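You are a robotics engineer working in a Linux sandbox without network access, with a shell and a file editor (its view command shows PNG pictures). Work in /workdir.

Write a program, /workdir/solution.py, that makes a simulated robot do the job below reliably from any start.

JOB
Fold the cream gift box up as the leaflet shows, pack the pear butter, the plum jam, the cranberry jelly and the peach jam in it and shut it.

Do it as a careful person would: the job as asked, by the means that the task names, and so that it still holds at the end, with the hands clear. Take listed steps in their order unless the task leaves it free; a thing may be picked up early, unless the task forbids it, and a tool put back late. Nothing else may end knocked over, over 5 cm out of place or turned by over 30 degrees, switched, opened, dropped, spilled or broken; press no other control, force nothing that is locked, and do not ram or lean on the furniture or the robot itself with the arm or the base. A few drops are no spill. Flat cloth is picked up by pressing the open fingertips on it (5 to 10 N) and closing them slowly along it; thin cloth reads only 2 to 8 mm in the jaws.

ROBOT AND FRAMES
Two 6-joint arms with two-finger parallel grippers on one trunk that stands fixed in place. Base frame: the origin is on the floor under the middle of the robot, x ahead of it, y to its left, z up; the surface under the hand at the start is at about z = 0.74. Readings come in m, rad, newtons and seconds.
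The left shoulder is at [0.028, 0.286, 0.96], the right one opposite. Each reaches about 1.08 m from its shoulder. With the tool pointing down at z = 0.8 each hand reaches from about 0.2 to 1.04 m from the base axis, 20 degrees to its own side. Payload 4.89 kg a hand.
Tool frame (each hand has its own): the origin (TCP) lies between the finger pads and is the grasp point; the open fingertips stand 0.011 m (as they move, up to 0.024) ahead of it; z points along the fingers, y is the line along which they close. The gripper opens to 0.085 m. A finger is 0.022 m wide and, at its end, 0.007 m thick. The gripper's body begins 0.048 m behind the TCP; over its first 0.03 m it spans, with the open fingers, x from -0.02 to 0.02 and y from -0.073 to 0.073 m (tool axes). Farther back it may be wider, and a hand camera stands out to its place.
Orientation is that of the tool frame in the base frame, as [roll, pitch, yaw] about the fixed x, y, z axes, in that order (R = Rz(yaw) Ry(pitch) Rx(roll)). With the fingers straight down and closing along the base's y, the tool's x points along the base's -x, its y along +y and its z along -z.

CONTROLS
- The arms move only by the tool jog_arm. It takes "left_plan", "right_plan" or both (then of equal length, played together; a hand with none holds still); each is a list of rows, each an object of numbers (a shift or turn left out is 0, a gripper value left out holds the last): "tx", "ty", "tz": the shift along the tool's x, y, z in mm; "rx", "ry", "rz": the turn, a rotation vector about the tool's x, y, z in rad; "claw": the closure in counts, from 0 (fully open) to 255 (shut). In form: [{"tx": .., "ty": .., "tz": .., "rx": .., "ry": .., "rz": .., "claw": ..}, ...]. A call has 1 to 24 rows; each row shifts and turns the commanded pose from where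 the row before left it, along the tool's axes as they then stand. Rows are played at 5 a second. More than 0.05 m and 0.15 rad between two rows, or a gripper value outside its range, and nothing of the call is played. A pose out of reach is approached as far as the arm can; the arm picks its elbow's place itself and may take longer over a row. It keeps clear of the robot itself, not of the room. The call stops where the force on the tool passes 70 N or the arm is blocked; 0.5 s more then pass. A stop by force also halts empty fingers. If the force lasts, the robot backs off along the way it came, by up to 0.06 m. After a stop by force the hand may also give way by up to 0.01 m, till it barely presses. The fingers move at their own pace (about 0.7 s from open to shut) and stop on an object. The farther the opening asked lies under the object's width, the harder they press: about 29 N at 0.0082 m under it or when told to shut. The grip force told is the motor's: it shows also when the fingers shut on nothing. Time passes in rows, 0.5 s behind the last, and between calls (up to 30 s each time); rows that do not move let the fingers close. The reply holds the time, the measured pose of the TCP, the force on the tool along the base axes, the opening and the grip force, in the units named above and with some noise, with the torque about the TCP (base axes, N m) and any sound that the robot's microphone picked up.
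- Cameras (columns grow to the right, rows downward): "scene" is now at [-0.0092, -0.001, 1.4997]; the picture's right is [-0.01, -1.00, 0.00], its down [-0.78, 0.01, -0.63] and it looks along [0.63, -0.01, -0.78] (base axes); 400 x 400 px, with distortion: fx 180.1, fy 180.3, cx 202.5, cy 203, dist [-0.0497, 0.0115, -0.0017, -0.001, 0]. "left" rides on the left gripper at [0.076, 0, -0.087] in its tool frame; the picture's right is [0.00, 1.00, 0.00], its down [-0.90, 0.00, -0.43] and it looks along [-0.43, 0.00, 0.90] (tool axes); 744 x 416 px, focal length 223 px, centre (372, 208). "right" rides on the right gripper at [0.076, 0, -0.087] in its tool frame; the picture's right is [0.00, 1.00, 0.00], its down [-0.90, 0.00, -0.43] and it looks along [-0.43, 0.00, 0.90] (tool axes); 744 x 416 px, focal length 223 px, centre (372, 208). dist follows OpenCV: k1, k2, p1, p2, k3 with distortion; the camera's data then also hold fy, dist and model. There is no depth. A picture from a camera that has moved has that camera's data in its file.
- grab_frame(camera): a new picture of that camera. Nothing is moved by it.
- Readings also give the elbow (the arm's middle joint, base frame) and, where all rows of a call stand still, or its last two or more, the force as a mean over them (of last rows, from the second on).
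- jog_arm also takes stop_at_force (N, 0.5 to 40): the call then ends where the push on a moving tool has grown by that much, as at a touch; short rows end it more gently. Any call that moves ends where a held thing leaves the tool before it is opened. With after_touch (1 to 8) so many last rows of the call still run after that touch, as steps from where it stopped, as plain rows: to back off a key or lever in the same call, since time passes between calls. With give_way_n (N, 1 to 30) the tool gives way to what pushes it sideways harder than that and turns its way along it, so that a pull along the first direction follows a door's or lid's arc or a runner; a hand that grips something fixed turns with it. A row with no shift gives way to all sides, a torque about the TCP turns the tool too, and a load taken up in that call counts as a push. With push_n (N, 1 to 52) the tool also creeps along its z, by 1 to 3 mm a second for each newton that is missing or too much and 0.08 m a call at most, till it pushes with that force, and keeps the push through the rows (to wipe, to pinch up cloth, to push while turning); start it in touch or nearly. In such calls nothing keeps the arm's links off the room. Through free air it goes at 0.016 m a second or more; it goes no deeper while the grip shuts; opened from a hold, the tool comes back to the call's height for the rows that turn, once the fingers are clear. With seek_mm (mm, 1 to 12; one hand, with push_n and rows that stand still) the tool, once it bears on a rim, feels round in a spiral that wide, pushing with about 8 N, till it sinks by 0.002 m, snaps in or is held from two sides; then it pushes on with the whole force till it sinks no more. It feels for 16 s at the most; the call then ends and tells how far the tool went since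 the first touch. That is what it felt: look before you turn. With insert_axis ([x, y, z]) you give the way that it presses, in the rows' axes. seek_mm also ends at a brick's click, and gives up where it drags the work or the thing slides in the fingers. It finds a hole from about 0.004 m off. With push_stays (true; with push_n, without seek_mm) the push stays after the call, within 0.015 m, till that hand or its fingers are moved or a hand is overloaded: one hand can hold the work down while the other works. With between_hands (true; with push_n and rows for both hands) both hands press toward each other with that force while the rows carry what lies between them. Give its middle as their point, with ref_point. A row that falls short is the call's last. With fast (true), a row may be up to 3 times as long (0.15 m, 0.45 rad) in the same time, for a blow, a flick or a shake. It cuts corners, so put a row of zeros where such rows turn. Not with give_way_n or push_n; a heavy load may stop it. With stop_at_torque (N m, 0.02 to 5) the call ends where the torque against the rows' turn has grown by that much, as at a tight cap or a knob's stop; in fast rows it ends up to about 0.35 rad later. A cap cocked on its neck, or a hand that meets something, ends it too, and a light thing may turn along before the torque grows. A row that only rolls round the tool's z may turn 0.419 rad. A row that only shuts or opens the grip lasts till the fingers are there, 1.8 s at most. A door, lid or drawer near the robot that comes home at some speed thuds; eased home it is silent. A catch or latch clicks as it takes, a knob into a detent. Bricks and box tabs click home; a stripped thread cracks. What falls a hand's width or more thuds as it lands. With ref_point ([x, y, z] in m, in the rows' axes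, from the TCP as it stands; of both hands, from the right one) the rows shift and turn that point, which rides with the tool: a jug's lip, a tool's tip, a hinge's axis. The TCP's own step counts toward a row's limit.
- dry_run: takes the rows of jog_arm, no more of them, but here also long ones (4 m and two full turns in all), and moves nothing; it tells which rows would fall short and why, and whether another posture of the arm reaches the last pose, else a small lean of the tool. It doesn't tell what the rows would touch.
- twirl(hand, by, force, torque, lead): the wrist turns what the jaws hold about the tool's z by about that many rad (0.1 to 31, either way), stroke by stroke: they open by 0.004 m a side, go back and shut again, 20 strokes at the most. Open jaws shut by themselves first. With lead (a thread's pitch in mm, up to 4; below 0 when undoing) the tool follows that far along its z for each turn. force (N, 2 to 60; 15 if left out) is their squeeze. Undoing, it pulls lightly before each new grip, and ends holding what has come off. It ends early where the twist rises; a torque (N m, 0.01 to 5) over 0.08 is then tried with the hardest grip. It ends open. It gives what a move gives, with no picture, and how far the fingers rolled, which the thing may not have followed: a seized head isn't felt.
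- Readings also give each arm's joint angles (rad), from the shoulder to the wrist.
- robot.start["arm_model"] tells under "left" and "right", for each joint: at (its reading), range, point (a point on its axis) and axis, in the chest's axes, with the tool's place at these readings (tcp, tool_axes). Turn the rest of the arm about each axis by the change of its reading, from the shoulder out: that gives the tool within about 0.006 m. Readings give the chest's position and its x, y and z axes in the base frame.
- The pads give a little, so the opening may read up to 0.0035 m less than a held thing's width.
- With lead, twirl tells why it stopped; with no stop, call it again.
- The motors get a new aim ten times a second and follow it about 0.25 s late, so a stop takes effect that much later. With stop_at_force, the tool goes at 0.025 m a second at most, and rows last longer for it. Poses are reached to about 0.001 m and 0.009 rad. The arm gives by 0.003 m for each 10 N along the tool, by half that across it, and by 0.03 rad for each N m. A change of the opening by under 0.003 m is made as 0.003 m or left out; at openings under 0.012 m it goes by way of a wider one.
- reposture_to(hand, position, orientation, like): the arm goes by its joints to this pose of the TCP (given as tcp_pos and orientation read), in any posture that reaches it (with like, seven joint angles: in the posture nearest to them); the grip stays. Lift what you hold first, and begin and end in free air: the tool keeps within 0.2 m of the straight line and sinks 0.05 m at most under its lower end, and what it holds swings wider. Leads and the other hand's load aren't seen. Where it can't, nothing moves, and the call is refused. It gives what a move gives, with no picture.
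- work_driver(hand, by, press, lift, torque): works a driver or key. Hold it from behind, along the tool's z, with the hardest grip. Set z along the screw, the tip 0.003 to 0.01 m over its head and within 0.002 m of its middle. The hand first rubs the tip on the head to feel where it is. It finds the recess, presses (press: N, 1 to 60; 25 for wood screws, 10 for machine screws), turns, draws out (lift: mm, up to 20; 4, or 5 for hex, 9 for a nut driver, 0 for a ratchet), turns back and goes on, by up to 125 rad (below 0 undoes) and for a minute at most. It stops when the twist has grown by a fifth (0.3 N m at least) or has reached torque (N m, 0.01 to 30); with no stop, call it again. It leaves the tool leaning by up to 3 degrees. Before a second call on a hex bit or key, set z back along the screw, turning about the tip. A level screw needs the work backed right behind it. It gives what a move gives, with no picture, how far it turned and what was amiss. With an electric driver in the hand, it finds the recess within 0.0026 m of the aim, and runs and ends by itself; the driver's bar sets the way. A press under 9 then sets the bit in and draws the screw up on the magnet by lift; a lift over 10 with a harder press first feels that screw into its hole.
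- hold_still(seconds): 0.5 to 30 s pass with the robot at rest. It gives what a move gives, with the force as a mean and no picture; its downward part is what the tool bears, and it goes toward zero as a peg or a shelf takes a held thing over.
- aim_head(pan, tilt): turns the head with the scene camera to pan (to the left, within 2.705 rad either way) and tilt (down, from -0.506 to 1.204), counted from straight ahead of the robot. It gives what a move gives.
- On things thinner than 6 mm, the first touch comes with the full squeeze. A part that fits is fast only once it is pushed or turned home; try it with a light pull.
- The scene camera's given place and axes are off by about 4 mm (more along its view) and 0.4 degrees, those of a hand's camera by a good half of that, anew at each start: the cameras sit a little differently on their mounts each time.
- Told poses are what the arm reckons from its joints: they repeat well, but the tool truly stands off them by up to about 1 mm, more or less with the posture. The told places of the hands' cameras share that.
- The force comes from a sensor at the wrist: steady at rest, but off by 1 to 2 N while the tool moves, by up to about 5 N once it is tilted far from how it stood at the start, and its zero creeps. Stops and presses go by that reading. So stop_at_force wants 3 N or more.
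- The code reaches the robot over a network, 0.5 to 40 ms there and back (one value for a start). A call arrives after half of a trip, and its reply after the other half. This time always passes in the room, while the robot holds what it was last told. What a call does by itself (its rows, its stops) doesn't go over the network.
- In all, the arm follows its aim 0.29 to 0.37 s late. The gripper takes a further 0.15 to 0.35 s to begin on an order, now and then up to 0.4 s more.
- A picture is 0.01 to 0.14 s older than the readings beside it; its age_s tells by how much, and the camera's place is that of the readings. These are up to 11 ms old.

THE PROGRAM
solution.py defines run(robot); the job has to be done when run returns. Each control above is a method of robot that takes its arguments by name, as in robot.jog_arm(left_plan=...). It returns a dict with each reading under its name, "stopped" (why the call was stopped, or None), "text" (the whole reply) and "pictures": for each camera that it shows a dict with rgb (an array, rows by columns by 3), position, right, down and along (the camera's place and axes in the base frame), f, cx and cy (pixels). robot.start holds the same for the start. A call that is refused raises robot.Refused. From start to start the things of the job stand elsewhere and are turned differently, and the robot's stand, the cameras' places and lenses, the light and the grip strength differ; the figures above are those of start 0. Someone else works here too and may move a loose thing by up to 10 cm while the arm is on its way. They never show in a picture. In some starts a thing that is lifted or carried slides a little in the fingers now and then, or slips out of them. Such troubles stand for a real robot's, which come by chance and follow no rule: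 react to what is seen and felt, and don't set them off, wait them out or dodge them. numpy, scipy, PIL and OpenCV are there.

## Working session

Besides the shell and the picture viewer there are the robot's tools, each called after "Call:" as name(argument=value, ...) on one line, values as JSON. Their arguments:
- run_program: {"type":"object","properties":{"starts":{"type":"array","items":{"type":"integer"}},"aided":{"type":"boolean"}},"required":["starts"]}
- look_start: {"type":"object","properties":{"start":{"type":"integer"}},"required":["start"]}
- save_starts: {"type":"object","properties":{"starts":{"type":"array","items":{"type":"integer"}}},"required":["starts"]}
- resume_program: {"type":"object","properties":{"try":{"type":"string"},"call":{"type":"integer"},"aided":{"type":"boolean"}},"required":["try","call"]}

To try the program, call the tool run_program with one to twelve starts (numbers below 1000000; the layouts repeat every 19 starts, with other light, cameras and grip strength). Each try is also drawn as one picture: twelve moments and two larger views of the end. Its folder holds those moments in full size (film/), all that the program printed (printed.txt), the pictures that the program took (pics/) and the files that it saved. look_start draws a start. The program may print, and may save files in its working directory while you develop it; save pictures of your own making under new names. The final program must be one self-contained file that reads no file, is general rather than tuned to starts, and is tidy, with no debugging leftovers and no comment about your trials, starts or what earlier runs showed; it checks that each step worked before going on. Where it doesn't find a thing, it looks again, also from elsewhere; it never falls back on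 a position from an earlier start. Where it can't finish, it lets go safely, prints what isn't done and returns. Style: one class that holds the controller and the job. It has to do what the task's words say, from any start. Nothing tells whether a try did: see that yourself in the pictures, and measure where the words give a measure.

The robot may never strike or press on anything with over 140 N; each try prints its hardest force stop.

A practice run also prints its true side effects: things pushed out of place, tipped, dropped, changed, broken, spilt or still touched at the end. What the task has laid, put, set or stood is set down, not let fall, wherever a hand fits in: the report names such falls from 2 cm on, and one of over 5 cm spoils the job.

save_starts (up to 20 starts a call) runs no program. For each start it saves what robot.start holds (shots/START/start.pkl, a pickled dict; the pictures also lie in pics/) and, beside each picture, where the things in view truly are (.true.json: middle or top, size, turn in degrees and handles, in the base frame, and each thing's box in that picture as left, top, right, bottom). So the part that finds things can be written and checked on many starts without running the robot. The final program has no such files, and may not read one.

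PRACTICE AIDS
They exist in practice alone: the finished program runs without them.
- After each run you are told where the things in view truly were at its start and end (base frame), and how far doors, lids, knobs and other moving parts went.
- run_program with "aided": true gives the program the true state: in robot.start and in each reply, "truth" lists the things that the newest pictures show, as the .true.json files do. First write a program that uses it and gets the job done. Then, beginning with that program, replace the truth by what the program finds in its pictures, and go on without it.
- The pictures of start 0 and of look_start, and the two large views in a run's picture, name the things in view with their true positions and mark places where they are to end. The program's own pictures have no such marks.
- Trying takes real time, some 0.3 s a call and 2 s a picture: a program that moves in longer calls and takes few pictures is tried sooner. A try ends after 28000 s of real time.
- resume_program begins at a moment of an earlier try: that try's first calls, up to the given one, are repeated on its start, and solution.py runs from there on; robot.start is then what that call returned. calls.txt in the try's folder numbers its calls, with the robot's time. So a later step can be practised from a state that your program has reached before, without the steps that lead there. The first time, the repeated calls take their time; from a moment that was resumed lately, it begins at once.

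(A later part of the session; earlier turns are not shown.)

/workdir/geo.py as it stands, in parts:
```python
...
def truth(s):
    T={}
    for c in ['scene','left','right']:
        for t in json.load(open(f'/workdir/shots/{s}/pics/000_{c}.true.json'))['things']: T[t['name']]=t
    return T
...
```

```bash
cd /workdir; ls; wc -l lib.py exp/*.py model.py geo.py
```

```text
exp
geo.py
lib.py
mk.sh
model.py
pics
runs
sheet.py
shots
solution.py
start0
view
   95 lib.py
   21 exp/e1.py
   28 exp/e2.py
   23 exp/e3.py
   24 exp/e3b.py
   27 exp/e4.py
    4 exp/e5.py
    4 exp/e6.py
   13 exp/e7.py
    8 exp/e8.py
    7 exp/e9.py
  162 exp/ops.py
   44 exp/ops2.py
   63 model.py
   31 geo.py
  554 total
```

```bash
cd /workdir; cat lib.py; cat exp/ops.py
```

```text
import numpy as np, cv2
from scipy.spatial.transform import Rotation as Rot
np.set_printoptions(precision=1,suppress=True,linewidth=200)
H=('left','right')
def unit(v):
    v=np.asarray(v,float); return v/np.linalg.norm(v)
def axes(z,y=None,x=None):
    z=unit(z)
    if y is not None:
        y=np.asarray(y,float); y=unit(y-z*(y@z)); x=np.cross(y,z)
    else:
        x=np.asarray(x,float); x=unit(x-z*(x@z)); y=np.cross(z,x)
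    return Rot.from_matrix(np.stack([x,y,z],1))
def f3(v,k=1): return ','.join(f'{x:.{k}f}' for x in v)
def rot(ax,deg): return Rot.from_rotvec(unit(ax)*np.radians(deg))
class Halt(Exception): pass
def run(robot):
    c=Ctl(robot)
    try: main(c)
    except Halt as e: print('HALT',e)
class Ctl:
    def __init__(s,robot):
        s.robot=robot; s.r=robot.start; s.cmd={}; s.T={}; s.n=0
        s.claw={h:0 if s.r[h+'_finger_gap']>0.08 else 255 if s.r[h+'_finger_gap']<0.003 else None for h in H}
        for h in H: s.sync(h)
        s.take(s.r); s.n=0
        s.o=np.zeros(3); s.B=Rot.identity()
    def take(s,r):
        s.n+=1
        if 'left_tcp_pos' in r: s.r=r
        for l in r.get('text','').split('\n'):
            if not l.startswith(('t:','left_','right_','chest','head','left joints','right joints','stopped','taken')) and l.strip(): print('   NOTE',s.n,l[:300])
        for t in r.get('truth',[]) if not isinstance(r.get('truth'),dict) else r['truth']['things']: s.T[t['name'].replace('cream gift box ','')]=t
        return r
    def meas(s,h): return np.array(s.r[h+'_tcp_pos']),Rot.from_euler('xyz',s.r[h+'_orientation'])
    def sync(s,h): s.cmd[h]=s.meas(h)
    def frame(s,x,y,yaw): s.o=np.array([x,y,0.74]); s.B=Rot.from_euler('z',yaw,degrees=True)
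    def frame_truth(s):
        t=s.T['cream gift box']; yaw=t['yaw']
        s.frame(t['centre'][0],t['centre'][1],yaw); print('frame',t)
    def W(s,p): return s.o+s.B.apply(np.asarray(p,float)/1000)
    def L(s,P): return s.B.inv().apply(np.asarray(P)-s.o)*1000
    def pose(s,p,R,ref=(0,0,24)):
        Rw=s.B*R
        return s.W(p)-Rw.apply(np.array(ref)/1000),Rw
    def tip(s,h,ref=(0,0,24)):
        p,R=s.meas(h); return s.L(p+R.apply(np.array(ref)/1000))
    def run(s,left=None,right=None,step=0.04,turn=0.13,hold=0,ok=False,**kw):
        """lists of (p,R[,claw]) in the base frame, equal length"""
        paths={h:w for h,w in (('left',left),('right',right)) if w}
        cur={h:s.cmd[h] for h in paths}; rows={h:[] for h in paths}; poses={h:[] for h in paths}
        for i in range(max(len(w) for w in paths.values())):
            tg={h:w[min(i,len(w)-1)] for h,w in paths.items()}
            n=int(max(max(np.linalg.norm(tg[h][0]-cur[h][0])/step,(cur[h][1].inv()*tg[h][1]).magnitude()/turn) for h in paths)-1e-9)+1
            for h in paths:
                p0,R0=cur[h]; p,R=tg[h][:2]; rv=(R0.inv()*R).as_rotvec()
                for k in range(n):
                    d=(R0*Rot.from_rotvec(rv*k/n)).inv().apply((p-p0)/n)*1000
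                    row=dict(tx=d[0],ty=d[1],tz=d[2],rx=rv[0]/n,ry=rv[1]/n,rz=rv[2]/n)
                    if len(tg[h])>2 and tg[h][2] is not None: row['claw']=tg[h][2]; s.claw[h]=tg[h][2]
                    rows[h].append({a:float(b) for a,b in row.items()}); poses[h].append((p0+(p-p0)*(k+1)/n,R0*Rot.from_rotvec(rv*(k+1)/n)))
                cur[h]=(p,R)
        for h in paths:
            rows[h]+=[{'tx':0}]*hold; poses[h]+=[cur[h]]*hold
        N=len(rows[h])
        for k in range(0,N,24):
            r=s.take(s.robot.jog_arm(**{h+'_plan':rows[h][k:k+24] for h in paths},**kw))
            for h in paths: s.cmd[h]=poses[h][min(k+24,N)-1]
            if 'out of reach' in r['text'] and not ok:
                s.log('SHORT'); raise Halt('short')
            if r['stopped']:
                print('  STOP',r['stopped'][:100]) if 'left the tool' not in r['stopped'] else 0
                for h in paths: s.sync(h)
                if 'left the tool' in r['stopped']:
                    import re
                    j=k+int(re.search(r'row (\d+)',r['stopped']).group(1))-1
                    return s.run(**{h:[q+(rows[h][j+i].get('claw'),) for i,q in enumerate(poses[h][j:])] for h in paths},step=step*1.01,turn=turn*1.01,ok=ok,**kw)
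                if not ok and 'as was asked' not in r['stopped']:
                    s.log('STOPPED'); raise Halt(r['stopped'])
                return r['stopped']
        if 'push_n' in kw:
            for h in paths: s.sync(h)
    def grab(s,c): return s.take(s.robot.grab_frame(camera=c))['pictures'][c]
    last={}
    def ang(s):
        A={''.join(w[0] for w in n.split()):round(t['now']) for n,t in sorted(s.T.items()) if 'now' in t}
        o=' '.join(f'{k}={v}' for k,v in A.items() if v!=s.last.get(k,0)); s.last=A; return o
    def log(s,tag,hs=H):
        o=f'[{s.n}] {tag}'
        for h in hs:
            p,R=s.meas(h)
            o+=f" | {h[0]} {f3(s.tip(h))} F {f3(s.B.inv().apply(s.r[h+'_force']))}"+(f" g{s.r[h+'_finger_gap']*1000:.1f}" if s.r[h+'_finger_gap']>0.0003 else '')
        b=s.T.get('cream gift box')
        print(o,'|',s.ang(),'| box',f3(s.L(b['centre']),0) if b else '',b['yaw'] if b else '',(b.get('tilt') or '') if b else '')
DOWN=axes((0,0,-1),x=(0,-1,0))
HAND={1:'right',-1:'left'}
def tool(side=0,back=0,spin=0):
    return rot((1,0,0),-back)*rot((0,1,0),side)*DOWN*rot((0,0,1),spin)
TIPS=np.array([(x,y,z) for x in (-11,11) for y,z in ((-6.5,0),(6.5,0),(-13,-7),(13,-7))],float)
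def standoff(R,n): return float(np.max(-R.apply(TIPS)@np.asarray(n,float)))
def F(c,h): return c.B.inv().apply(c.r[h+'_force'])
def go(c,h,pts,R,claw=None,**kw):
    return c.run(**{h:[c.pose(p,R)+(claw,) for p in pts]},**kw)
def refit(c):
    c.frame(*c.T['cream gift box']['centre'][:2],c.T['cream gift box']['yaw'])
def press(c,h,u,v,R,force=24):
    z=1.5+standoff(R,(0,0,1))
    go(c,h,[(u,v,z+4)],R,hold=1)
    f0=F(c,h); p=np.array([u,v,z-1.0])
    for i in range(5):
        go(c,h,[p],R,step=0.002,hold=1)
        f=F(c,h)-f0
        if f[2]>force-3 and np.hypot(*f[:2])<3: break
        p+=(f[0]/8,f[1]/8,-min(3,(force-f[2])/5))
    c.log('press',[h])
def wait(c,t): c.take(c.robot.hold_still(seconds=t))
def arc(hinge,out,r,a,R,extra=0):
    t=np.radians(a); out=np.array(out,float); up=np.array([0,0,1.])
    d=out*np.cos(t)+up*np.sin(t); n=out*np.sin(t)-up*np.cos(t)
    return np.array(hinge)+r*d+n*(standoff(R,n)+0.8+extra)
def drag(c,x,y):
    O=(0,0,11)
    for it in range(4):
        refit(c); t=c.T['cream gift box']
        if np.hypot(t['centre'][0]-x,t['centre'][1]-y)<0.004 and abs(t['yaw']+90)<1.5: break
        c.run(left=[c.pose((0,45,40),DOWN,O)+(20,),c.pose((0,45,8),DOWN,O)],hold=1)
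        c.run(left=[c.pose((0,45,-2),DOWN,O)],step=0.004,hold=1); c.log('press',['left'])
        c.frame(x,y,-90)
        c.run(left=[c.pose((0,45,-2),DOWN,O)],step=0.004,turn=0.02,hold=1); c.log('dragged',['left'])
        c.run(left=[c.pose((0,45,40),DOWN,O)])
    refit(c)
def back_wall(c):
    RA=tool(-30); RB=tool(58)
    c.run(left=[c.pose((0,-85,60),tool(-15))+(255,),c.pose((0,-85,12),tool(-15))],right=[c.pose((130,243,80),RB)+(255,),c.pose((115,243,22),RB)])
    c.grab('right')
    go(c,'left',[(0,-85,-10)],tool(-15),step=0.004,hold=1); c.log('seesaw')
    go(c,'right',[(115,238,16),(66,238,16)],RB); c.log('under')
    go(c,'left',[(0,-85,40)],tool(-15),step=0.01); 
    go(c,'left',[(-55,-5,40)],RA); c.log('released')
    press(c,'left',-55,-5,RA)
    P=lambda a: arc((66,56,1),(0,1,0),185,a,RB,np.interp(a,[0,80],[10,0]))
    go(c,'right',[P(a) for a in range(15,91,5)],RB); c.log('90')
    go(c,'right',[P(a) for a in range(80,24,-10)],RB); c.log('back')
    go(c,'left',[(-75,0,50),(-185,25,50)],RA); refit(c)
    press(c,'left',-185,30,RA)
    Q=lambda a: c.pose(*over_pose(a))
    c.run(right=[Q(a) for a in range(30,136,5)])
    c.run(right=[Q(a) for a in (140,145,150,155)],step=0.003); c.grab('left'); c.log('top'); wait(c,30)
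    c.run(right=[Q(a) for a in range(150,69,-5)]); c.log('back')
    go(c,'right',[(220,130,200)],tool(30))
    go(c,'left',[(-185,10,90)],RA); refit(c)
def front_wall(c):
    RA=tool(-56); RB=tool(20,-30)
    c.run(left=[c.pose((-150,10,70),RA),c.pose((-90,20,25),RA)],right=[c.pose((200,-60,150),RB)])
    press(c,'left',-70,20,RA)
    def P(a):
        if a>=60: return arc((35,-56,1),(0,-1,0),46,a,RB)
        t=np.radians(a)
        return np.array([35,-56-62*np.cos(t),62*np.sin(t)])+tool(0,-30).apply((11.5,0,16))
    go(c,'right',[(35,-150,60),(35,-150,-25),P(-8)],RB); c.log('under')
    go(c,'right',[P(a) for a in range(0,131,10)],RB,step=0.006); c.log('130')
    go(c,'right',[P(a) for a in (137,145,150,155)],RB,step=.004); c.log('top'); wait(c,30)
    go(c,'right',[P(a) for a in (140,120,100,80,60)]+[(60,-120,90)],RB); c.log('back')
def ear_pose(s,k,wall,a,r=36,h=14):
    f=np.radians(wall); t=np.radians(a)
    er=np.array([0,k*np.cos(f),np.sin(f)]); m=np.array([0,-k*np.sin(f),np.cos(f)]); U=np.array([s,0,0.])
    d=U*np.cos(t)+m*np.sin(t); n=U*np.sin(t)-m*np.cos(t)
    side=np.interp(a,[90,150],[50 if k>0 else 40,35])
    R=tool(s*side,k*np.interp(a,[0,60,130],[12,0,-27 if k>0 else -10]))
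    return np.array([93*s,56*k,1])+h*er+r*d+n*(standoff(R,n)+0.8),R

def ahead(g): return 11+(np.sqrt(57.1**2-(37.6-(85-g)/2)**2)-43)*13/14
def claw_of(g): return float(np.clip(255*(41.2-np.degrees(np.arcsin((37.6-(85-g)/2)/57.1)))/46.1,0,255))
def ear(c,s,k,wall,top=166,dwell=3):
    h=HAND[s]; P=lambda a: c.pose(*ear_pose(s,k,wall,a))
    p,R=ear_pose(s,k,wall,-40)
    c.run(**{h:[c.pose(p+(70*s,0,100),R)+(255,),c.pose(p+(45*s,0,38),R),P(-40)]})
    c.run(**{h:[P(a) for a in list(range(-30,top,12))+[top]]},hold=dwell*5); c.log('ear top',[h])
    p,R=ear_pose(s,k,wall,70)
    c.run(**{h:[P(a) for a in range(top-15,70,-20)]+[P(70),c.pose(p+(60*s,0,70),R)]}); c.log('ear back',[h])
ONE=np.array([(0,0),(6.5,0),(13,-7)],float)
def jaw(s,p,n,lean,g,v,yaw=0):
    """inner finger touches p (u,w) from side n; returns tip centre, R, gap"""
    l=np.radians(lean); z=np.array([-np.sin(l),-np.cos(l)]); y=np.array([-np.cos(l),np.sin(l)])
    off=max(-(a*y+b*z)@n for a,b in ONE)
    q=np.array(p)+n*(off+0.8)-y*g/2-z*ahead(g)
    return np.array([q[0]*s,v,q[1]]),rot((0,0,1),yaw*s)*tool(s*lean),g
def lift_pose(s,a):
    t=np.radians(a); r=np.interp(a,[20,92],[115,100]); d=np.array([np.cos(t),np.sin(t)]); n=np.array([np.sin(t),-np.cos(t)])
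    R=rot((0,0,1),np.interp(a,[10,60],[-20,0])*s)*tool(s*np.interp(a,[50,92],[58,45]))
    n3=np.array([n[0]*s,0,n[1]]); q=(95.5,1)+r*d
    p=np.array([q[0]*s,np.interp(a,[10,70],[-45,-8]),q[1]])+n3*(standoff(R,n3)+0.8+np.interp(a,[0,70],[10,0]))
    return p-R.apply((0,0,24)),R,0
def roll_pose(s,b,v=-8,r=35):
    t=np.radians(b); E=np.array([95.5,63.3]); k=t/2
    E=E+5*np.array([-np.sin(k),np.cos(k)])
    p=E+r*np.array([-np.sin(t),np.cos(t)]); n=np.array([np.cos(t),np.sin(t)])
    if b<=90: return jaw(s,p,n,45,np.interp(b,[0,60],[10,58]),v)
    o=np.array([96.3+np.interp(b,[90,130],[1.5,0]),63.3-r]); e=o-(p+0.8*n)
    return jaw(s,p,n,np.degrees(np.arctan2(-e[1],e[0])),np.linalg.norm(e),v)
def tcp(c,q): return (c.W(q[0]),c.B*q[1],claw_of(q[2]))
def under_pose(s,hinge,r,a,v0=-45,v1=-8):
    t=np.radians(a); d=np.array([np.cos(t),np.sin(t)]); n3=np.array([np.sin(t)*s,0,-np.cos(t)])
    R=rot((0,0,1),np.interp(a,[20,70],[-12,0])*s)*tool(s*np.interp(a,[20,70],[66,58]))
    q=np.array(hinge)+r*d
    p=np.array([q[0]*s,np.interp(a,[30,80],[v0,v1]),q[1]])+n3*(standoff(R,n3)+0.8+np.interp(a,[0,60],[10,0]))
    return p-R.apply((0,0,24)),R,0

ROLL=[(47,40,40),(60,55,40),(75,66,39),(87,76,38),(90,88,37),(90,103,36),(90,120,37),(90,135,44),(90,150,52),(90,165,52),(90,173,52),(90,180,52)]
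def roll_pose(s,th,b,r,v=-18):
    D=lambda a: np.array([np.cos(np.radians(a)),np.sin(np.radians(a))])
    Hh=np.array([95.5,1]); n=D(th+b-90)
    p=Hh+62.5*D(th)+5*D(th+min(b,90))+r*D(th+b)
    if th<70: return jaw(s,p,n,55,60,v)
    e=Hh+np.interp(b,[100,150],[28,62.5-r])*D(th)+0.8*D(th-90)-(p+0.8*n)
    return jaw(s,p,n,np.degrees(np.arctan2(-e[1],e[0])),np.linalg.norm(e),v)
def precrease(c,s,frm):
    h,o=HAND[s],HAND[-s]; RS=tool(-12*s,0,90*s)
    c.run(**{o:frm+[c.pose((124*s,-8,100),RS),c.pose((124*s,-8,20),RS)]})
    press(c,o,124*s,-8,RS)
    P=lambda a: tcp(c,under_pose(s,(160.5,2),45,a))
    p,R,g=under_pose(s,(160.5,2),45,-8)
    c.run(**{h:[tcp(c,(p+(50*s,-8,100),R,0)),tcp(c,(p+(50*s,-8,0),R,0)),tcp(c,(p,R,0))]})
    c.run(**{h:[P(a) for a in range(0,111,10)]},hold=15); c.log('elbow',[h])
    c.run(**{h:[P(a) for a in (100,80,60,40,20,0)]})
    c.run(**{o:[c.pose((124*s,-8,100),RS)]})
def raise_side(c,s):
    h,o=HAND[s],HAND[-s]
    P=lambda a: tcp(c,under_pose(s,(95.5,1),48,a))
    c.run(**{h:[P(a) for a in range(-10,91,10)]},hold=15); c.log('outer',[h])
    p,R,g=roll_pose(s,*ROLL[0])
    c.run(**{h:[P(a) for a in (70,50,35)]+[tcp(c,(p+(35*s,0,-10),R,0)),tcp(c,(p+(25*s,0,0),R,g))]},hold=2); c.log('back',[h])
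def roll(c,s,parts=((0,4),(4,6),(6,8),(8,10))):
    h,o=HAND[s],HAND[-s]
    for a,b in parts:
        c.run(**{h:[tcp(c,roll_pose(s,*q)) for q in ROLL[a:b]]},step=0.005,turn=0.04); c.grab(o); c.log('roll',[h])

def square(c,s):
    h=HAND[s]
    R=rot((0,0,1),20*s)*tool(58*s); P=lambda a: arc((78*s,56,1),(0,1,0),45,a,R)
    go(c,h,[(230*s,110,120),(170*s,115,80),P(55)],R); go(c,h,[P(70),P(92)],R,step=0.004,hold=10); c.grab(HAND[-s]); c.log('back in',[h])
    go(c,h,[P(65),(170*s,100,80),(230*s,100,120)],R); c.grab(HAND[-s]); c.log('back free',[h])
    R=tool(20*s,-30); P=lambda a: arc((35*s,-56,1),(0,-1,0),45,a,R)
    go(c,h,[(200*s,-60,120),(60*s,-110,90),P(60)],R); go(c,h,[P(75),P(93)],R,step=0.004,hold=10); c.grab(HAND[-s]); c.log('front in',[h])
    go(c,h,[P(60),(60*s,-110,90),(200*s,-80,110)],R); c.grab(HAND[-s]); c.log('front free',[h])

def over_pose(a):
    R=tool(np.interp(a,[110,140],[58,35]),np.interp(a,[70,100,140],[0,10,10]))
    return arc((66,56,1),(0,1,0),np.interp(a,[100,140],[185,52]),a,R,np.interp(a,[0,80],[10,0])),R

def pinch(c,s,v=-18):
    h=HAND[s]; O=(0,0,24)
    c.run(**{h:[c.pose((93*s,v,100),DOWN)+(160,),c.pose((93*s,v,25),DOWN)]})
    c.run(**{h:[c.pose((93*s,v,25),DOWN)+(255,)]},hold=5); c.log('pinch',[h])
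def unpinch(c,s,v=-18):
    h=HAND[s]; c.run(**{h:[c.cmd[h]+(170,)]},hold=4); c.run(**{h:[c.pose((93*s,v,100),DOWN)]})
    c.run(**{h:[c.pose((93*s,v,105),DOWN)+(255,)]})
```

```bash
cd /workdir; cat exp/ops2.py exp/e9.py exp/e7.py; cat model.py; cat geo.py; cat sheet.py mk.sh
```

```text
JARS=[('pear butter',-1,26),('plum jam',-1,-19),('cranberry jelly',1,26),('peach jam',1,-19)]
def slide_back(c,x):
    p,R=c.cmd['right']; d=np.array([x-c.o[0],0,0])
    c.run(right=[(p+d+(0,0,0.001),R)],step=0.01); unp=c.o+d; c.o=unp; unpinch(c,1)
def pack(c,name,s,v):
    h=HAND[s]; R=tool(0,-23); O=(0,0,0)
    j=c.L(c.T[name]['centre']); j[2]=40
    c.run(**{h:[c.pose((170*s,-30,170),R,O)+(0,),c.pose(j+(0,-30,110),R,O)]}); c.grab(h)
    c.run(**{h:[c.pose(j+(0,-15,45),R,O),c.pose(j,R,O)]},hold=1)
    c.run(**{h:[c.pose(j,R,O)+(255,)]},hold=1); f0=F(c,h)
    c.run(**{h:[c.pose(j+(0,-20,100),R,O)]},hold=3); c.log(f'{name} {f0}',[h])
    q=np.array([29*s,v,42.5])
    c.run(**{h:[c.pose((170*s,v-30,140),R,O),c.pose(q+(0,-20,95),R,O),c.pose(q+(0,0,45),R,O),c.pose(q+(0,0,6),R,O)]})
    c.run(**{h:[c.pose(q,R,O)]},step=0.002,hold=2); c.log('set',[h])
    c.run(**{h:[c.pose(q,R,O)+(claw_of(46),)]},hold=2)
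    c.run(**{h:[c.pose(q+(0,0,45),R,O),c.pose(q+(0,-20,95),R,O),c.pose((200*s,-30,170),R,O)]})
def lid_frame(L):
    return np.array([0,56,63.]),rot((1,0,0),L)
def wing_pose(s,L,a,r=36,h=80):
    o,Q=lid_frame(L); S=rot((0,0,1),-a*s)
    R=Q*S*axes((0,0,-1),x=(s,0,0))
    return o+Q.apply(np.array([88.5*s,0,h])+S.apply((r*s,0,0))),R
def tuck_pose(s,L,T,r=36,u=73):
    o,Q=lid_frame(L); S=rot((1,0,0),T)
    R=Q*S*axes((-s,0,0),x=(0,0,1))
    return o+Q.apply(np.array([u*s,0,110])+S.apply((0,0,r))),R
def wings(c):
    two=lambda f: {HAND[s]:f(s) for s in (1,-1)}
    W=lambda s,L,a,dz=0: c.pose(wing_pose(s,L,a)[0]+(0,0,dz),wing_pose(s,L,a)[1])
    c.run(**two(lambda s:[c.pose((200*s,20,240),wing_pose(s,0,0)[1])+(150,),W(s,0,0,60),W(s,0,0)]),hold=1)
    c.run(**two(lambda s:[W(s,0,0)+(255,)]),hold=3); c.log('wings held')
    c.run(**two(lambda s:[W(s,0,a) for a in (15,30,45,60,75,85,94)]),turn=0.1,hold=3); c.grab('scene'); c.log('wings in')
    c.run(**two(lambda s:[W(s,L,np.interp(L,[10,30],[94,91])) for L in range(5,48,6)]),turn=0.06,hold=3); c.grab('scene'); c.log('tipped')
def leave_wing(c,s,L):
    h=HAND[s]; p,R=wing_pose(s,L,91)
    c.run(**{h:[c.pose(p,R)+(205,)]},hold=3); c.run(**{h:[c.pose(p+R.apply((0,0,-45)),R),c.pose(p+R.apply((0,0,-45))+(130*s,0,20),R)]})
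def crease_tuck(c,s,L=47):
    h=HAND[s]; p,R=tuck_pose(s,L,0,r=30)
    c.run(**{h:[c.pose(p+(120*s,0,0),R)+(140,),c.pose(p+(30*s,0,0),R),c.pose(p,R)]},hold=1); c.grab(h)
    c.run(**{h:[c.pose(p,R)+(255,)]},hold=3); c.log('tuck held')
    leave_wing(c,-s,L)
    c.run(**{h:[c.pose(*tuck_pose(s,np.interp(T,[0,40],[L,56]),T,r=30)) for T in range(10,81,10)]},turn=0.1,hold=10); c.grab(HAND[-s]); c.log('creased')
    p,R=tuck_pose(s,56,55,r=30)
    c.run(**{h:[c.pose(p,R),c.pose(p,R)+(200,)]},hold=3); c.run(**{h:[c.pose(p+(60*s,0,0),R),c.pose(p+(130*s,0,40),R)]}); c.grab(h); c.log('released')
def main(c):
    c.grab('left'); refit(c)
    go(c,'left',[(-200,-30,170)],DOWN)
    slide_back(c,0.70); c.grab('right'); c.grab('scene'); refit(c); c.log('moved')
    for n,s,v in JARS: pack(c,n,s,v)
    c.grab('right'); c.log('packed'); print([f3(c.L(c.T[n]['centre']),0) for n,_,_ in JARS]); refit(c)
    wings(c); leave_wing(c,1,47); crease_tuck(c,1)
def main(c):
    c.run(left=[(np.array([0.62,0.0,0.92]),c.cmd['left'][1])],right=[(np.array([0.62,-0.40,0.95]),c.cmd['right'][1],255)]); c.grab('left')
    drag(c,0.513+0.018,0)
    back_wall(c); front_wall(c); c.grab('right'); c.log('walls'); refit(c)
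    ear(c,1,-1,88,154); ear(c,1,1,88,154)
    precrease(c,1,[c.pose((-70,0,100),tool(-35,-10))])
    RA=tool(-35,-15)
    c.run(left=[c.pose((-45,10,100),RA),c.pose((-45,10,20),RA)]); press(c,'left',-45,10,RA)
    raise_side(c,1)
    c.run(right=[tcp(c,(np.array([230,-18,130]),tool(45),0))])
    square(c,1)
    p,R,g=roll_pose(1,*ROLL[0]); c.run(right=[tcp(c,(p+(25,0,0),R,g))],hold=2)
    roll(c,1,((0,4),(4,6),(6,8),(8,10),(10,12)))
import numpy as np
from scipy.spatial.transform import Rotation as Rot
def mirror(P): return [(-u,v) for u,v in P][::-1]
def both(P): return P+mirror(P)
EAR=[(93,57),(144.5,57.5),(144.5,100),(120,114.5),(93,117.5)]
WING=[(88.5,120),(104,124),(119,134),(133,150),(142,169),(142,206),(88.5,226)]
PANELS={'base':(None,None,None,both([(95.5,-56),(95.5,56)])),
 'front':('base',(0,-56),(0,-1),both([(93,-118),(93,-56)])),
 'back':('base',(0,56),(0,1),both([(93,56),(93,118)])),
 'lid':('back',(0,118),(0,1),both([(88.5,118),(88.5,228)])),
 'tuck':('lid',(0,228),(0,1),both([(84.5,228),(84.5,270),(80,281),(70,285.5)]))}
for s,n in ((1,'R'),(-1,'L')):
    f=(lambda P:P) if s>0 else mirror
    PANELS['fear'+n]=('front',(93*s,0),(s,0),f([(u,-v) for u,v in EAR][::-1]))
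    PANELS['bear'+n]=('back',(93*s,0),(s,0),f(EAR))
    PANELS['outer'+n]=('base',(95.5*s,0),(s,0),f([(95.5,-55.5),(158,-55.5),(158,55.5),(95.5,55.5)]))
    PANELS['top'+n]=('outer'+n,(158*s,0),(s,0),f([(158,-54),(163,-54),(163,54),(158,54)]))
    PANELS['inner'+n]=('top'+n,(163*s,0),(s,0),f([(163,-53),(224,-53),(224,53),(163,53)]))
    PANELS['wing'+n]=('lid',(88.5*s,0),(s,0),f(WING))
def frames(ang):
    T={}
    for n,(par,p,out,poly) in PANELS.items():
        if par is None: T[n]=np.eye(4); T[n][2,3]=1; continue
        R=Rot.from_rotvec(np.cross((*out,0),(0,0,1))*np.radians(ang.get(n,0))).as_matrix(); p=np.array([*p,0.])
        M=np.eye(4); M[:3,:3]=R; M[:3,3]=p-R@p; T[n]=T[par]@M
    return T
def polys(ang):
    T=frames(ang); return {n:np.array([(u,v,0,1) for u,v in PANELS[n][3]])@T[n][:3].T for n in PANELS}
import cv2
_S={}
def samples(n):
    if n not in _S:
        P=np.array(PANELS[n][3],np.float32); lo,hi=P.min(0),P.max(0)
        G=[(u,v) for u in np.arange(lo[0],hi[0],3) for v in np.arange(lo[1],hi[1],3) if cv2.pointPolygonTest(P,(float(u),float(v)),False)>0]
        for a,b in zip(P,np.roll(P,-1,0)): G+=list(np.linspace(a,b,int(np.linalg.norm(b-a)/1.5)+2))
        _S[n]=np.array([(u,v,0,1) for u,v in G])
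    return _S[n]
def ahead(g): return 11+(np.sqrt(57.1**2-(37.6-(85-g)/2)**2)-43)*13/14
def sdpoly(P,Q):
    P=np.array(P,float); d=np.full(len(Q),1e9); ins=np.zeros(len(Q),bool)
    for a,b in zip(P,np.roll(P,-1,0)):
        e=b-a; w=Q-a; t=np.clip(w@e/(e@e),0,1); d=np.minimum(d,np.linalg.norm(w-t[:,None]*e,axis=1))
        ins^=((a[1]>Q[:,1])!=(b[1]>Q[:,1]))&(Q[:,0]<a[0]+(Q[:,1]-a[1])*e[0]/(e[1]+1e-12))
    return np.where(ins,-d,d)
def ext(a,b): return np.where((a>0)&(b>0),np.hypot(a,b),np.maximum(a,b))
def hand(Q,g):
    """signed distance of tool-frame points (mm from TCP) to hand parts"""
    t=ahead(g); h=g/2; x,y,z=Q.T; YZ=np.stack([abs(y),z],1); k=62+11*g/85
    D={'finger':ext(abs(x)-11,sdpoly([(h,t),(h+6.5,t),(h+13,t-7),(h+13,t-37),(h,t-37)],YZ)),
       'link':ext(abs(x)-20,sdpoly([(h+2,t-39),(h+13,t-37),(h+32,t-45),(k,-58),(k,-78),(30,-90),(5,-60)],YZ)),
       'palm':ext(abs(x)-np.interp(z,[-96,-60],[38,20]),sdpoly([(-1,-48),(20,-48),(38,-70),(38,-100),(-1,-100)],YZ)),
       'body':ext(np.hypot(x,y)-np.interp(z,[-150,-135],[48,38]),z+96),
       'cam':np.linalg.norm(np.maximum(abs(Q-(81,0,-97))-15,0),axis=1),
       'block':np.linalg.norm(np.maximum(abs(Q-(-45,0,-98))-(10,15,18),0),axis=1)}
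    return D
def clear(ang,tcp,R,g,edge=-18,lim=6):
    T=frames(ang); out=[]
    G={n:samples(n)@T[n][:3].T for n in PANELS}
    G['table']=np.array([(u,v,-0.8) for u in np.arange(tcp[0]-240,tcp[0]+240,4) for v in np.arange(edge,300,4)])
    for n,P in G.items():
        for part,d in hand(R.inv().apply(P-tcp),g).items():
            if d.min()-0.8<lim: i=d.argmin(); out.append(f'{part}/{n} {d[i]-0.8:.1f}@{P[i][0]:.0f},{P[i][1]:.0f},{P[i][2]:.0f}')
    return '; '.join(out)
import numpy as np, cv2, json, pickle
def ray(p,u,v):
    if 'dist' in p:
        K=np.array([[p['f'],0,p['cx']],[0,p['fy'],p['cy']],[0,0,1.]])
        x,y=cv2.undistortPoints(np.array([[[u,v]]],float),K,np.array(p['dist'],float))[0,0]
    else: x,y=(u-p['cx'])/p['f'],(v-p['cy'])/p['f']
    return np.array(p['along'])+x*np.array(p['right'])+y*np.array(p['down'])
def hit(p,u,v,z=0.74):
    d=ray(p,u,v); o=np.array(p['position']); return o+d*(z-o[2])/d[2]
def proj(p,P):
    d=np.asarray(P,float)-np.array(p['position'])
    z=d@np.array(p['along']); x=d@np.array(p['right'])/z; y=d@np.array(p['down'])/z
    if 'dist' in p:
        k1,k2,p1,p2,k3=p['dist']; r=x*x+y*y; g=1+k1*r+k2*r*r+k3*r**3
        x,y=x*g+2*p1*x*y+p2*(r+2*x*x),y*g+p1*(r+2*y*y)+2*p2*x*y
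    return np.stack([p['cx']+p['f']*x,p['cy']+p.get('fy',p['f'])*y],-1)
def load(s): return pickle.load(open(f'/workdir/shots/{s}/start.pkl','rb'))
def truth(s):
    T={}
    for c in ['scene','left','right']:
        for t in json.load(open(f'/workdir/shots/{s}/pics/000_{c}.true.json'))['things']: T[t['name']]=t
    return T
def ortho(p,c,yaw,half=(0.26,0.26),res=0.0005,z=0.742):
    a=np.arange(-half[0],half[0],res); b=np.arange(half[1],-half[1],-res)
    A,B=np.meshgrid(a,b); cs,sn=np.cos(yaw),np.sin(yaw)
    P=np.stack([c[0]+A*cs-B*sn,c[1]+A*sn+B*cs,np.full_like(A,z)],-1)
    uv=proj(p,P).astype(np.float32)
    return cv2.remap(p['rgb'],uv[...,0],uv[...,1],cv2.INTER_CUBIC)
from PIL import Image
def pic(f):
    p=json.load(open(f+'.json')); p['rgb']=np.array(Image.open(f+'.png').convert('RGB')); return p
import sys,glob
from PIL import Image, ImageDraw
d=sorted(glob.glob('/workdir/runs/'+sys.argv[1]+'*'))[-1]
fs=sorted(f for f in glob.glob(d+'/pics/*.png') if not f.split('/')[-1].startswith('000'))
if len(sys.argv)>2: fs=eval('fs['+sys.argv[2]+']') if ':' in sys.argv[2] else [fs[int(i)] for i in sys.argv[2].split(',')]
n=len(fs); W=Image.new('RGB',(1488 if n>1 else 744,416*((n+1)//2)))
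for i,f in enumerate(fs):
    a=Image.open(f); a=a if 'scene' in f else a.rotate(180)
    ImageDraw.Draw(a).text((5,400 if a.size[1]>400 else 385),f.split('/')[-1],fill=(0,255,0)); W.paste(a,(i%2*744,i//2*416))
W.save('/workdir/view/a.png'); print(d,[f.split('/')[-1] for f in fs])
#!/bin/bash
cat /workdir/lib.py "$@" > /workdir/solution.py
```

View /workdir/start0/pics/000_scene.png

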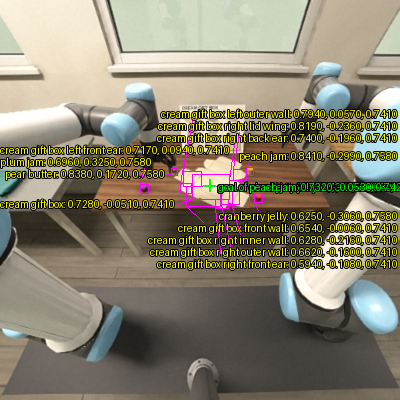

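```bash
cd /workdir; ls runs; ls runs/027_start9 runs/027_start9/pics runs/027_start9/film; cat runs/027_start9/printed.txt | cut -c1-260 | tail -50
```

```text
002_start0
003_start9
004_start9
005_start9
006_start9
007_start9
008_start9
009_start9
010_start9
011_start9
012_start9
013_start9
014_start9
015_start9
016_start9
017_start9
018_start9
019_start9
020_start9
021_start9
022_start9
023_start9
024_start9
025_start9
026_start9
027_start9
runs/027_start9:
calls.txt
film
film.png
pics
printed.txt
solution.py

runs/027_start9/film:
00_378s.png
01_398s.png
02_398s.png
03_403s.png
04_425s.png
05_448s.png
06_448s.png
07_474s.png
08_487s.png
09_491s.png
10_491s.png
11_500s.png

runs/027_start9/pics:
220_left.json
220_left.png
227_right.json
227_right.png
228_scene.json
228_scene.png
230_left.json
230_left.png
239_left.json
239_left.png
249_right.json
249_right.png
259_right.json
259_right.png
268_right.json
268_right.png
273_scene.json
273_scene.png
275_scene.json
275_scene.png
[8] moved | l -202.3,-197.1,170.2 F 0.4,0.1,-0.1 | r 93.4,-18.5,105.3 F 1.0,0.1,-0.7 | bw=89 fw=89 liw=91 low=90 lwt=89 rbe=90 rfe=90 riw=92 row=90 rwt=88 tf=1 | box 0,0,1 -89.0 
[13] pear butter [-0.3  0.   0. ] | l -284.6,101.8,118.6 F -0.7,0.7,-0.7 g37.6 | lbe=90 | box 0,0,1 -89.0 
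[15] set | l -28.9,35.5,21.1 F -0.3,0.4,0.0 g37.6 | lfe=90 | box 0,0,1 -89.0 
[22] plum jam [-0.6 -0.3  0.3] | l -324.7,-7.4,118.9 F -0.5,0.4,-1.0 g38.1 |  | box 0,0,1 -89.0 
[24] set | l -28.7,-9.5,21.0 F -0.7,0.7,-0.4 g38.1 |  | box 0,0,1 -89.0 
[31] cranberry jelly [-0.  -2.   5.5] | r 228.7,221.8,118.4 F 0.6,-1.3,-0.7 g29.3 |  | box 0,0,1 -89.0 
[33] set | r 30.4,35.3,21.5 F 0.7,-0.7,0.3 g28.8 | bw=91 fw=90 l=14 tf=-1 | box -137,-35,1 -108.0 
[40] peach jam [ 0.6 -1.3  0.2] | r 278.1,41.3,118.6 F 0.5,-1.1,-1.6 g38.1 | l=13 | box -137,-35,1 -108.0 
[42] set | r 31.2,-9.0,21.3 F 0.7,-1.2,-0.6 g38.1 | bw=90 l=10 | box -149,-13,1 -94.0 
[45] packed | l -199.3,-20.1,149.0 F -0.7,0.5,0.1 g42.9 | r 201.5,-20.3,149.3 F 0.3,-1.4,-0.6 g42.9 |  | box -149,-13,1 -94.0 
['-168,19,20', '-168,-42,20', '214,240,18', '31,-19,18']
[47] wings held | l -124.0,56.5,143.9 F -0.9,-0.2,0.2 g2.4 | r 125.4,56.8,145.9 F 1.1,0.1,4.5 | llw=1 l=36 rlw=13 | box 2,3,26 -93.0 26
[50] wings in | l -86.4,21.3,145.2 F -1.2,-0.6,4.6 g2.0 | r 85.9,20.0,143.1 F 0.8,0.3,-0.3 | liw=83 llw=93 lwt=96 l=28 riw=83 rlw=36 rwt=97 | box -0,2,16 -93.0 15
[52] tipped | l -88.3,-26.0,91.3 F -1.8,-0.5,2.9 g2.0 | r 87.8,-26.8,91.2 F 1.1,-2.7,-0.2 | llw=92 l=51 riw=82 rlw=7 | box -1,11,1 -96.0 
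   NOTE 55 the right forearm leant on something, up to 39 N
   NOTE 55 stops so far: 1
  STOP stopped in row 21 (right hand): the arm was blocked; the commanded pose is now the measured one
[55] STOPPED | l -88.0,-26.1,91.1 F -0.8,0.0,1.2 g2.0 | r 126.6,-46.3,156.5 F 0.6,-5.1,-5.7 g38.7 | bw=91 | box 0,11,1 -96.0 
HALT stopped in row 21 (right hand): the arm was blocked; the commanded pose is now the measured one
```

```bash
cd /workdir; python3 sheet.py 027 3,5,6,7; sed -n 245,262p runs/027_start9/calls.txt | cut -c1-200; python3 -c "
from geo import *
T=truth(9)
for k,v in T.items():
    if 'box ' not in k: print(k,v)
"
```

```text
/workdir/runs/027_start9 ['230_left.png', '249_right.png', '259_right.png', '268_right.png']
cream gift box {'name': 'cream gift box', 'centre': [0.714, -0.012, 0.741], 'size': [0.191, 0.112, 0.002], 'yaw': -94.0, 'tilt': 0, 'foot_top_z': [0.74, 0.742], 'box': [458, 175, 581, 237]}
pear butter {'name': 'pear butter', 'centre': [0.808, 0.287, 0.758], 'size': [0.038, 0.038, 0.036], 'yaw': -96.0, 'tilt': 0, 'foot_top_z': [0.74, 0.776], 'box': [641, 242, 682, 268]}
plum jam {'name': 'plum jam', 'centre': [0.698, 0.325, 0.758], 'size': [0.038, 0.038, 0.036], 'yaw': 41.0, 'tilt': 0, 'foot_top_z': [0.74, 0.776], 'box': [692, 191, 744, 218]}
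cranberry jelly {'name': 'cranberry jelly', 'centre': [0.938, -0.223, 0.758], 'size': [0.038, 0.038, 0.036], 'yaw': 78.0, 'tilt': 0, 'foot_top_z': [0.74, 0.776], 'box': [388, 291, 406, 315]}
peach jam {'name': 'peach jam', 'centre': [0.758, -0.276, 0.758], 'size': [0.038, 0.038, 0.036], 'yaw': 95.0, 'tilt': 0, 'foot_top_z': [0.74, 0.776], 'box': [363, 220, 384, 247]}
```

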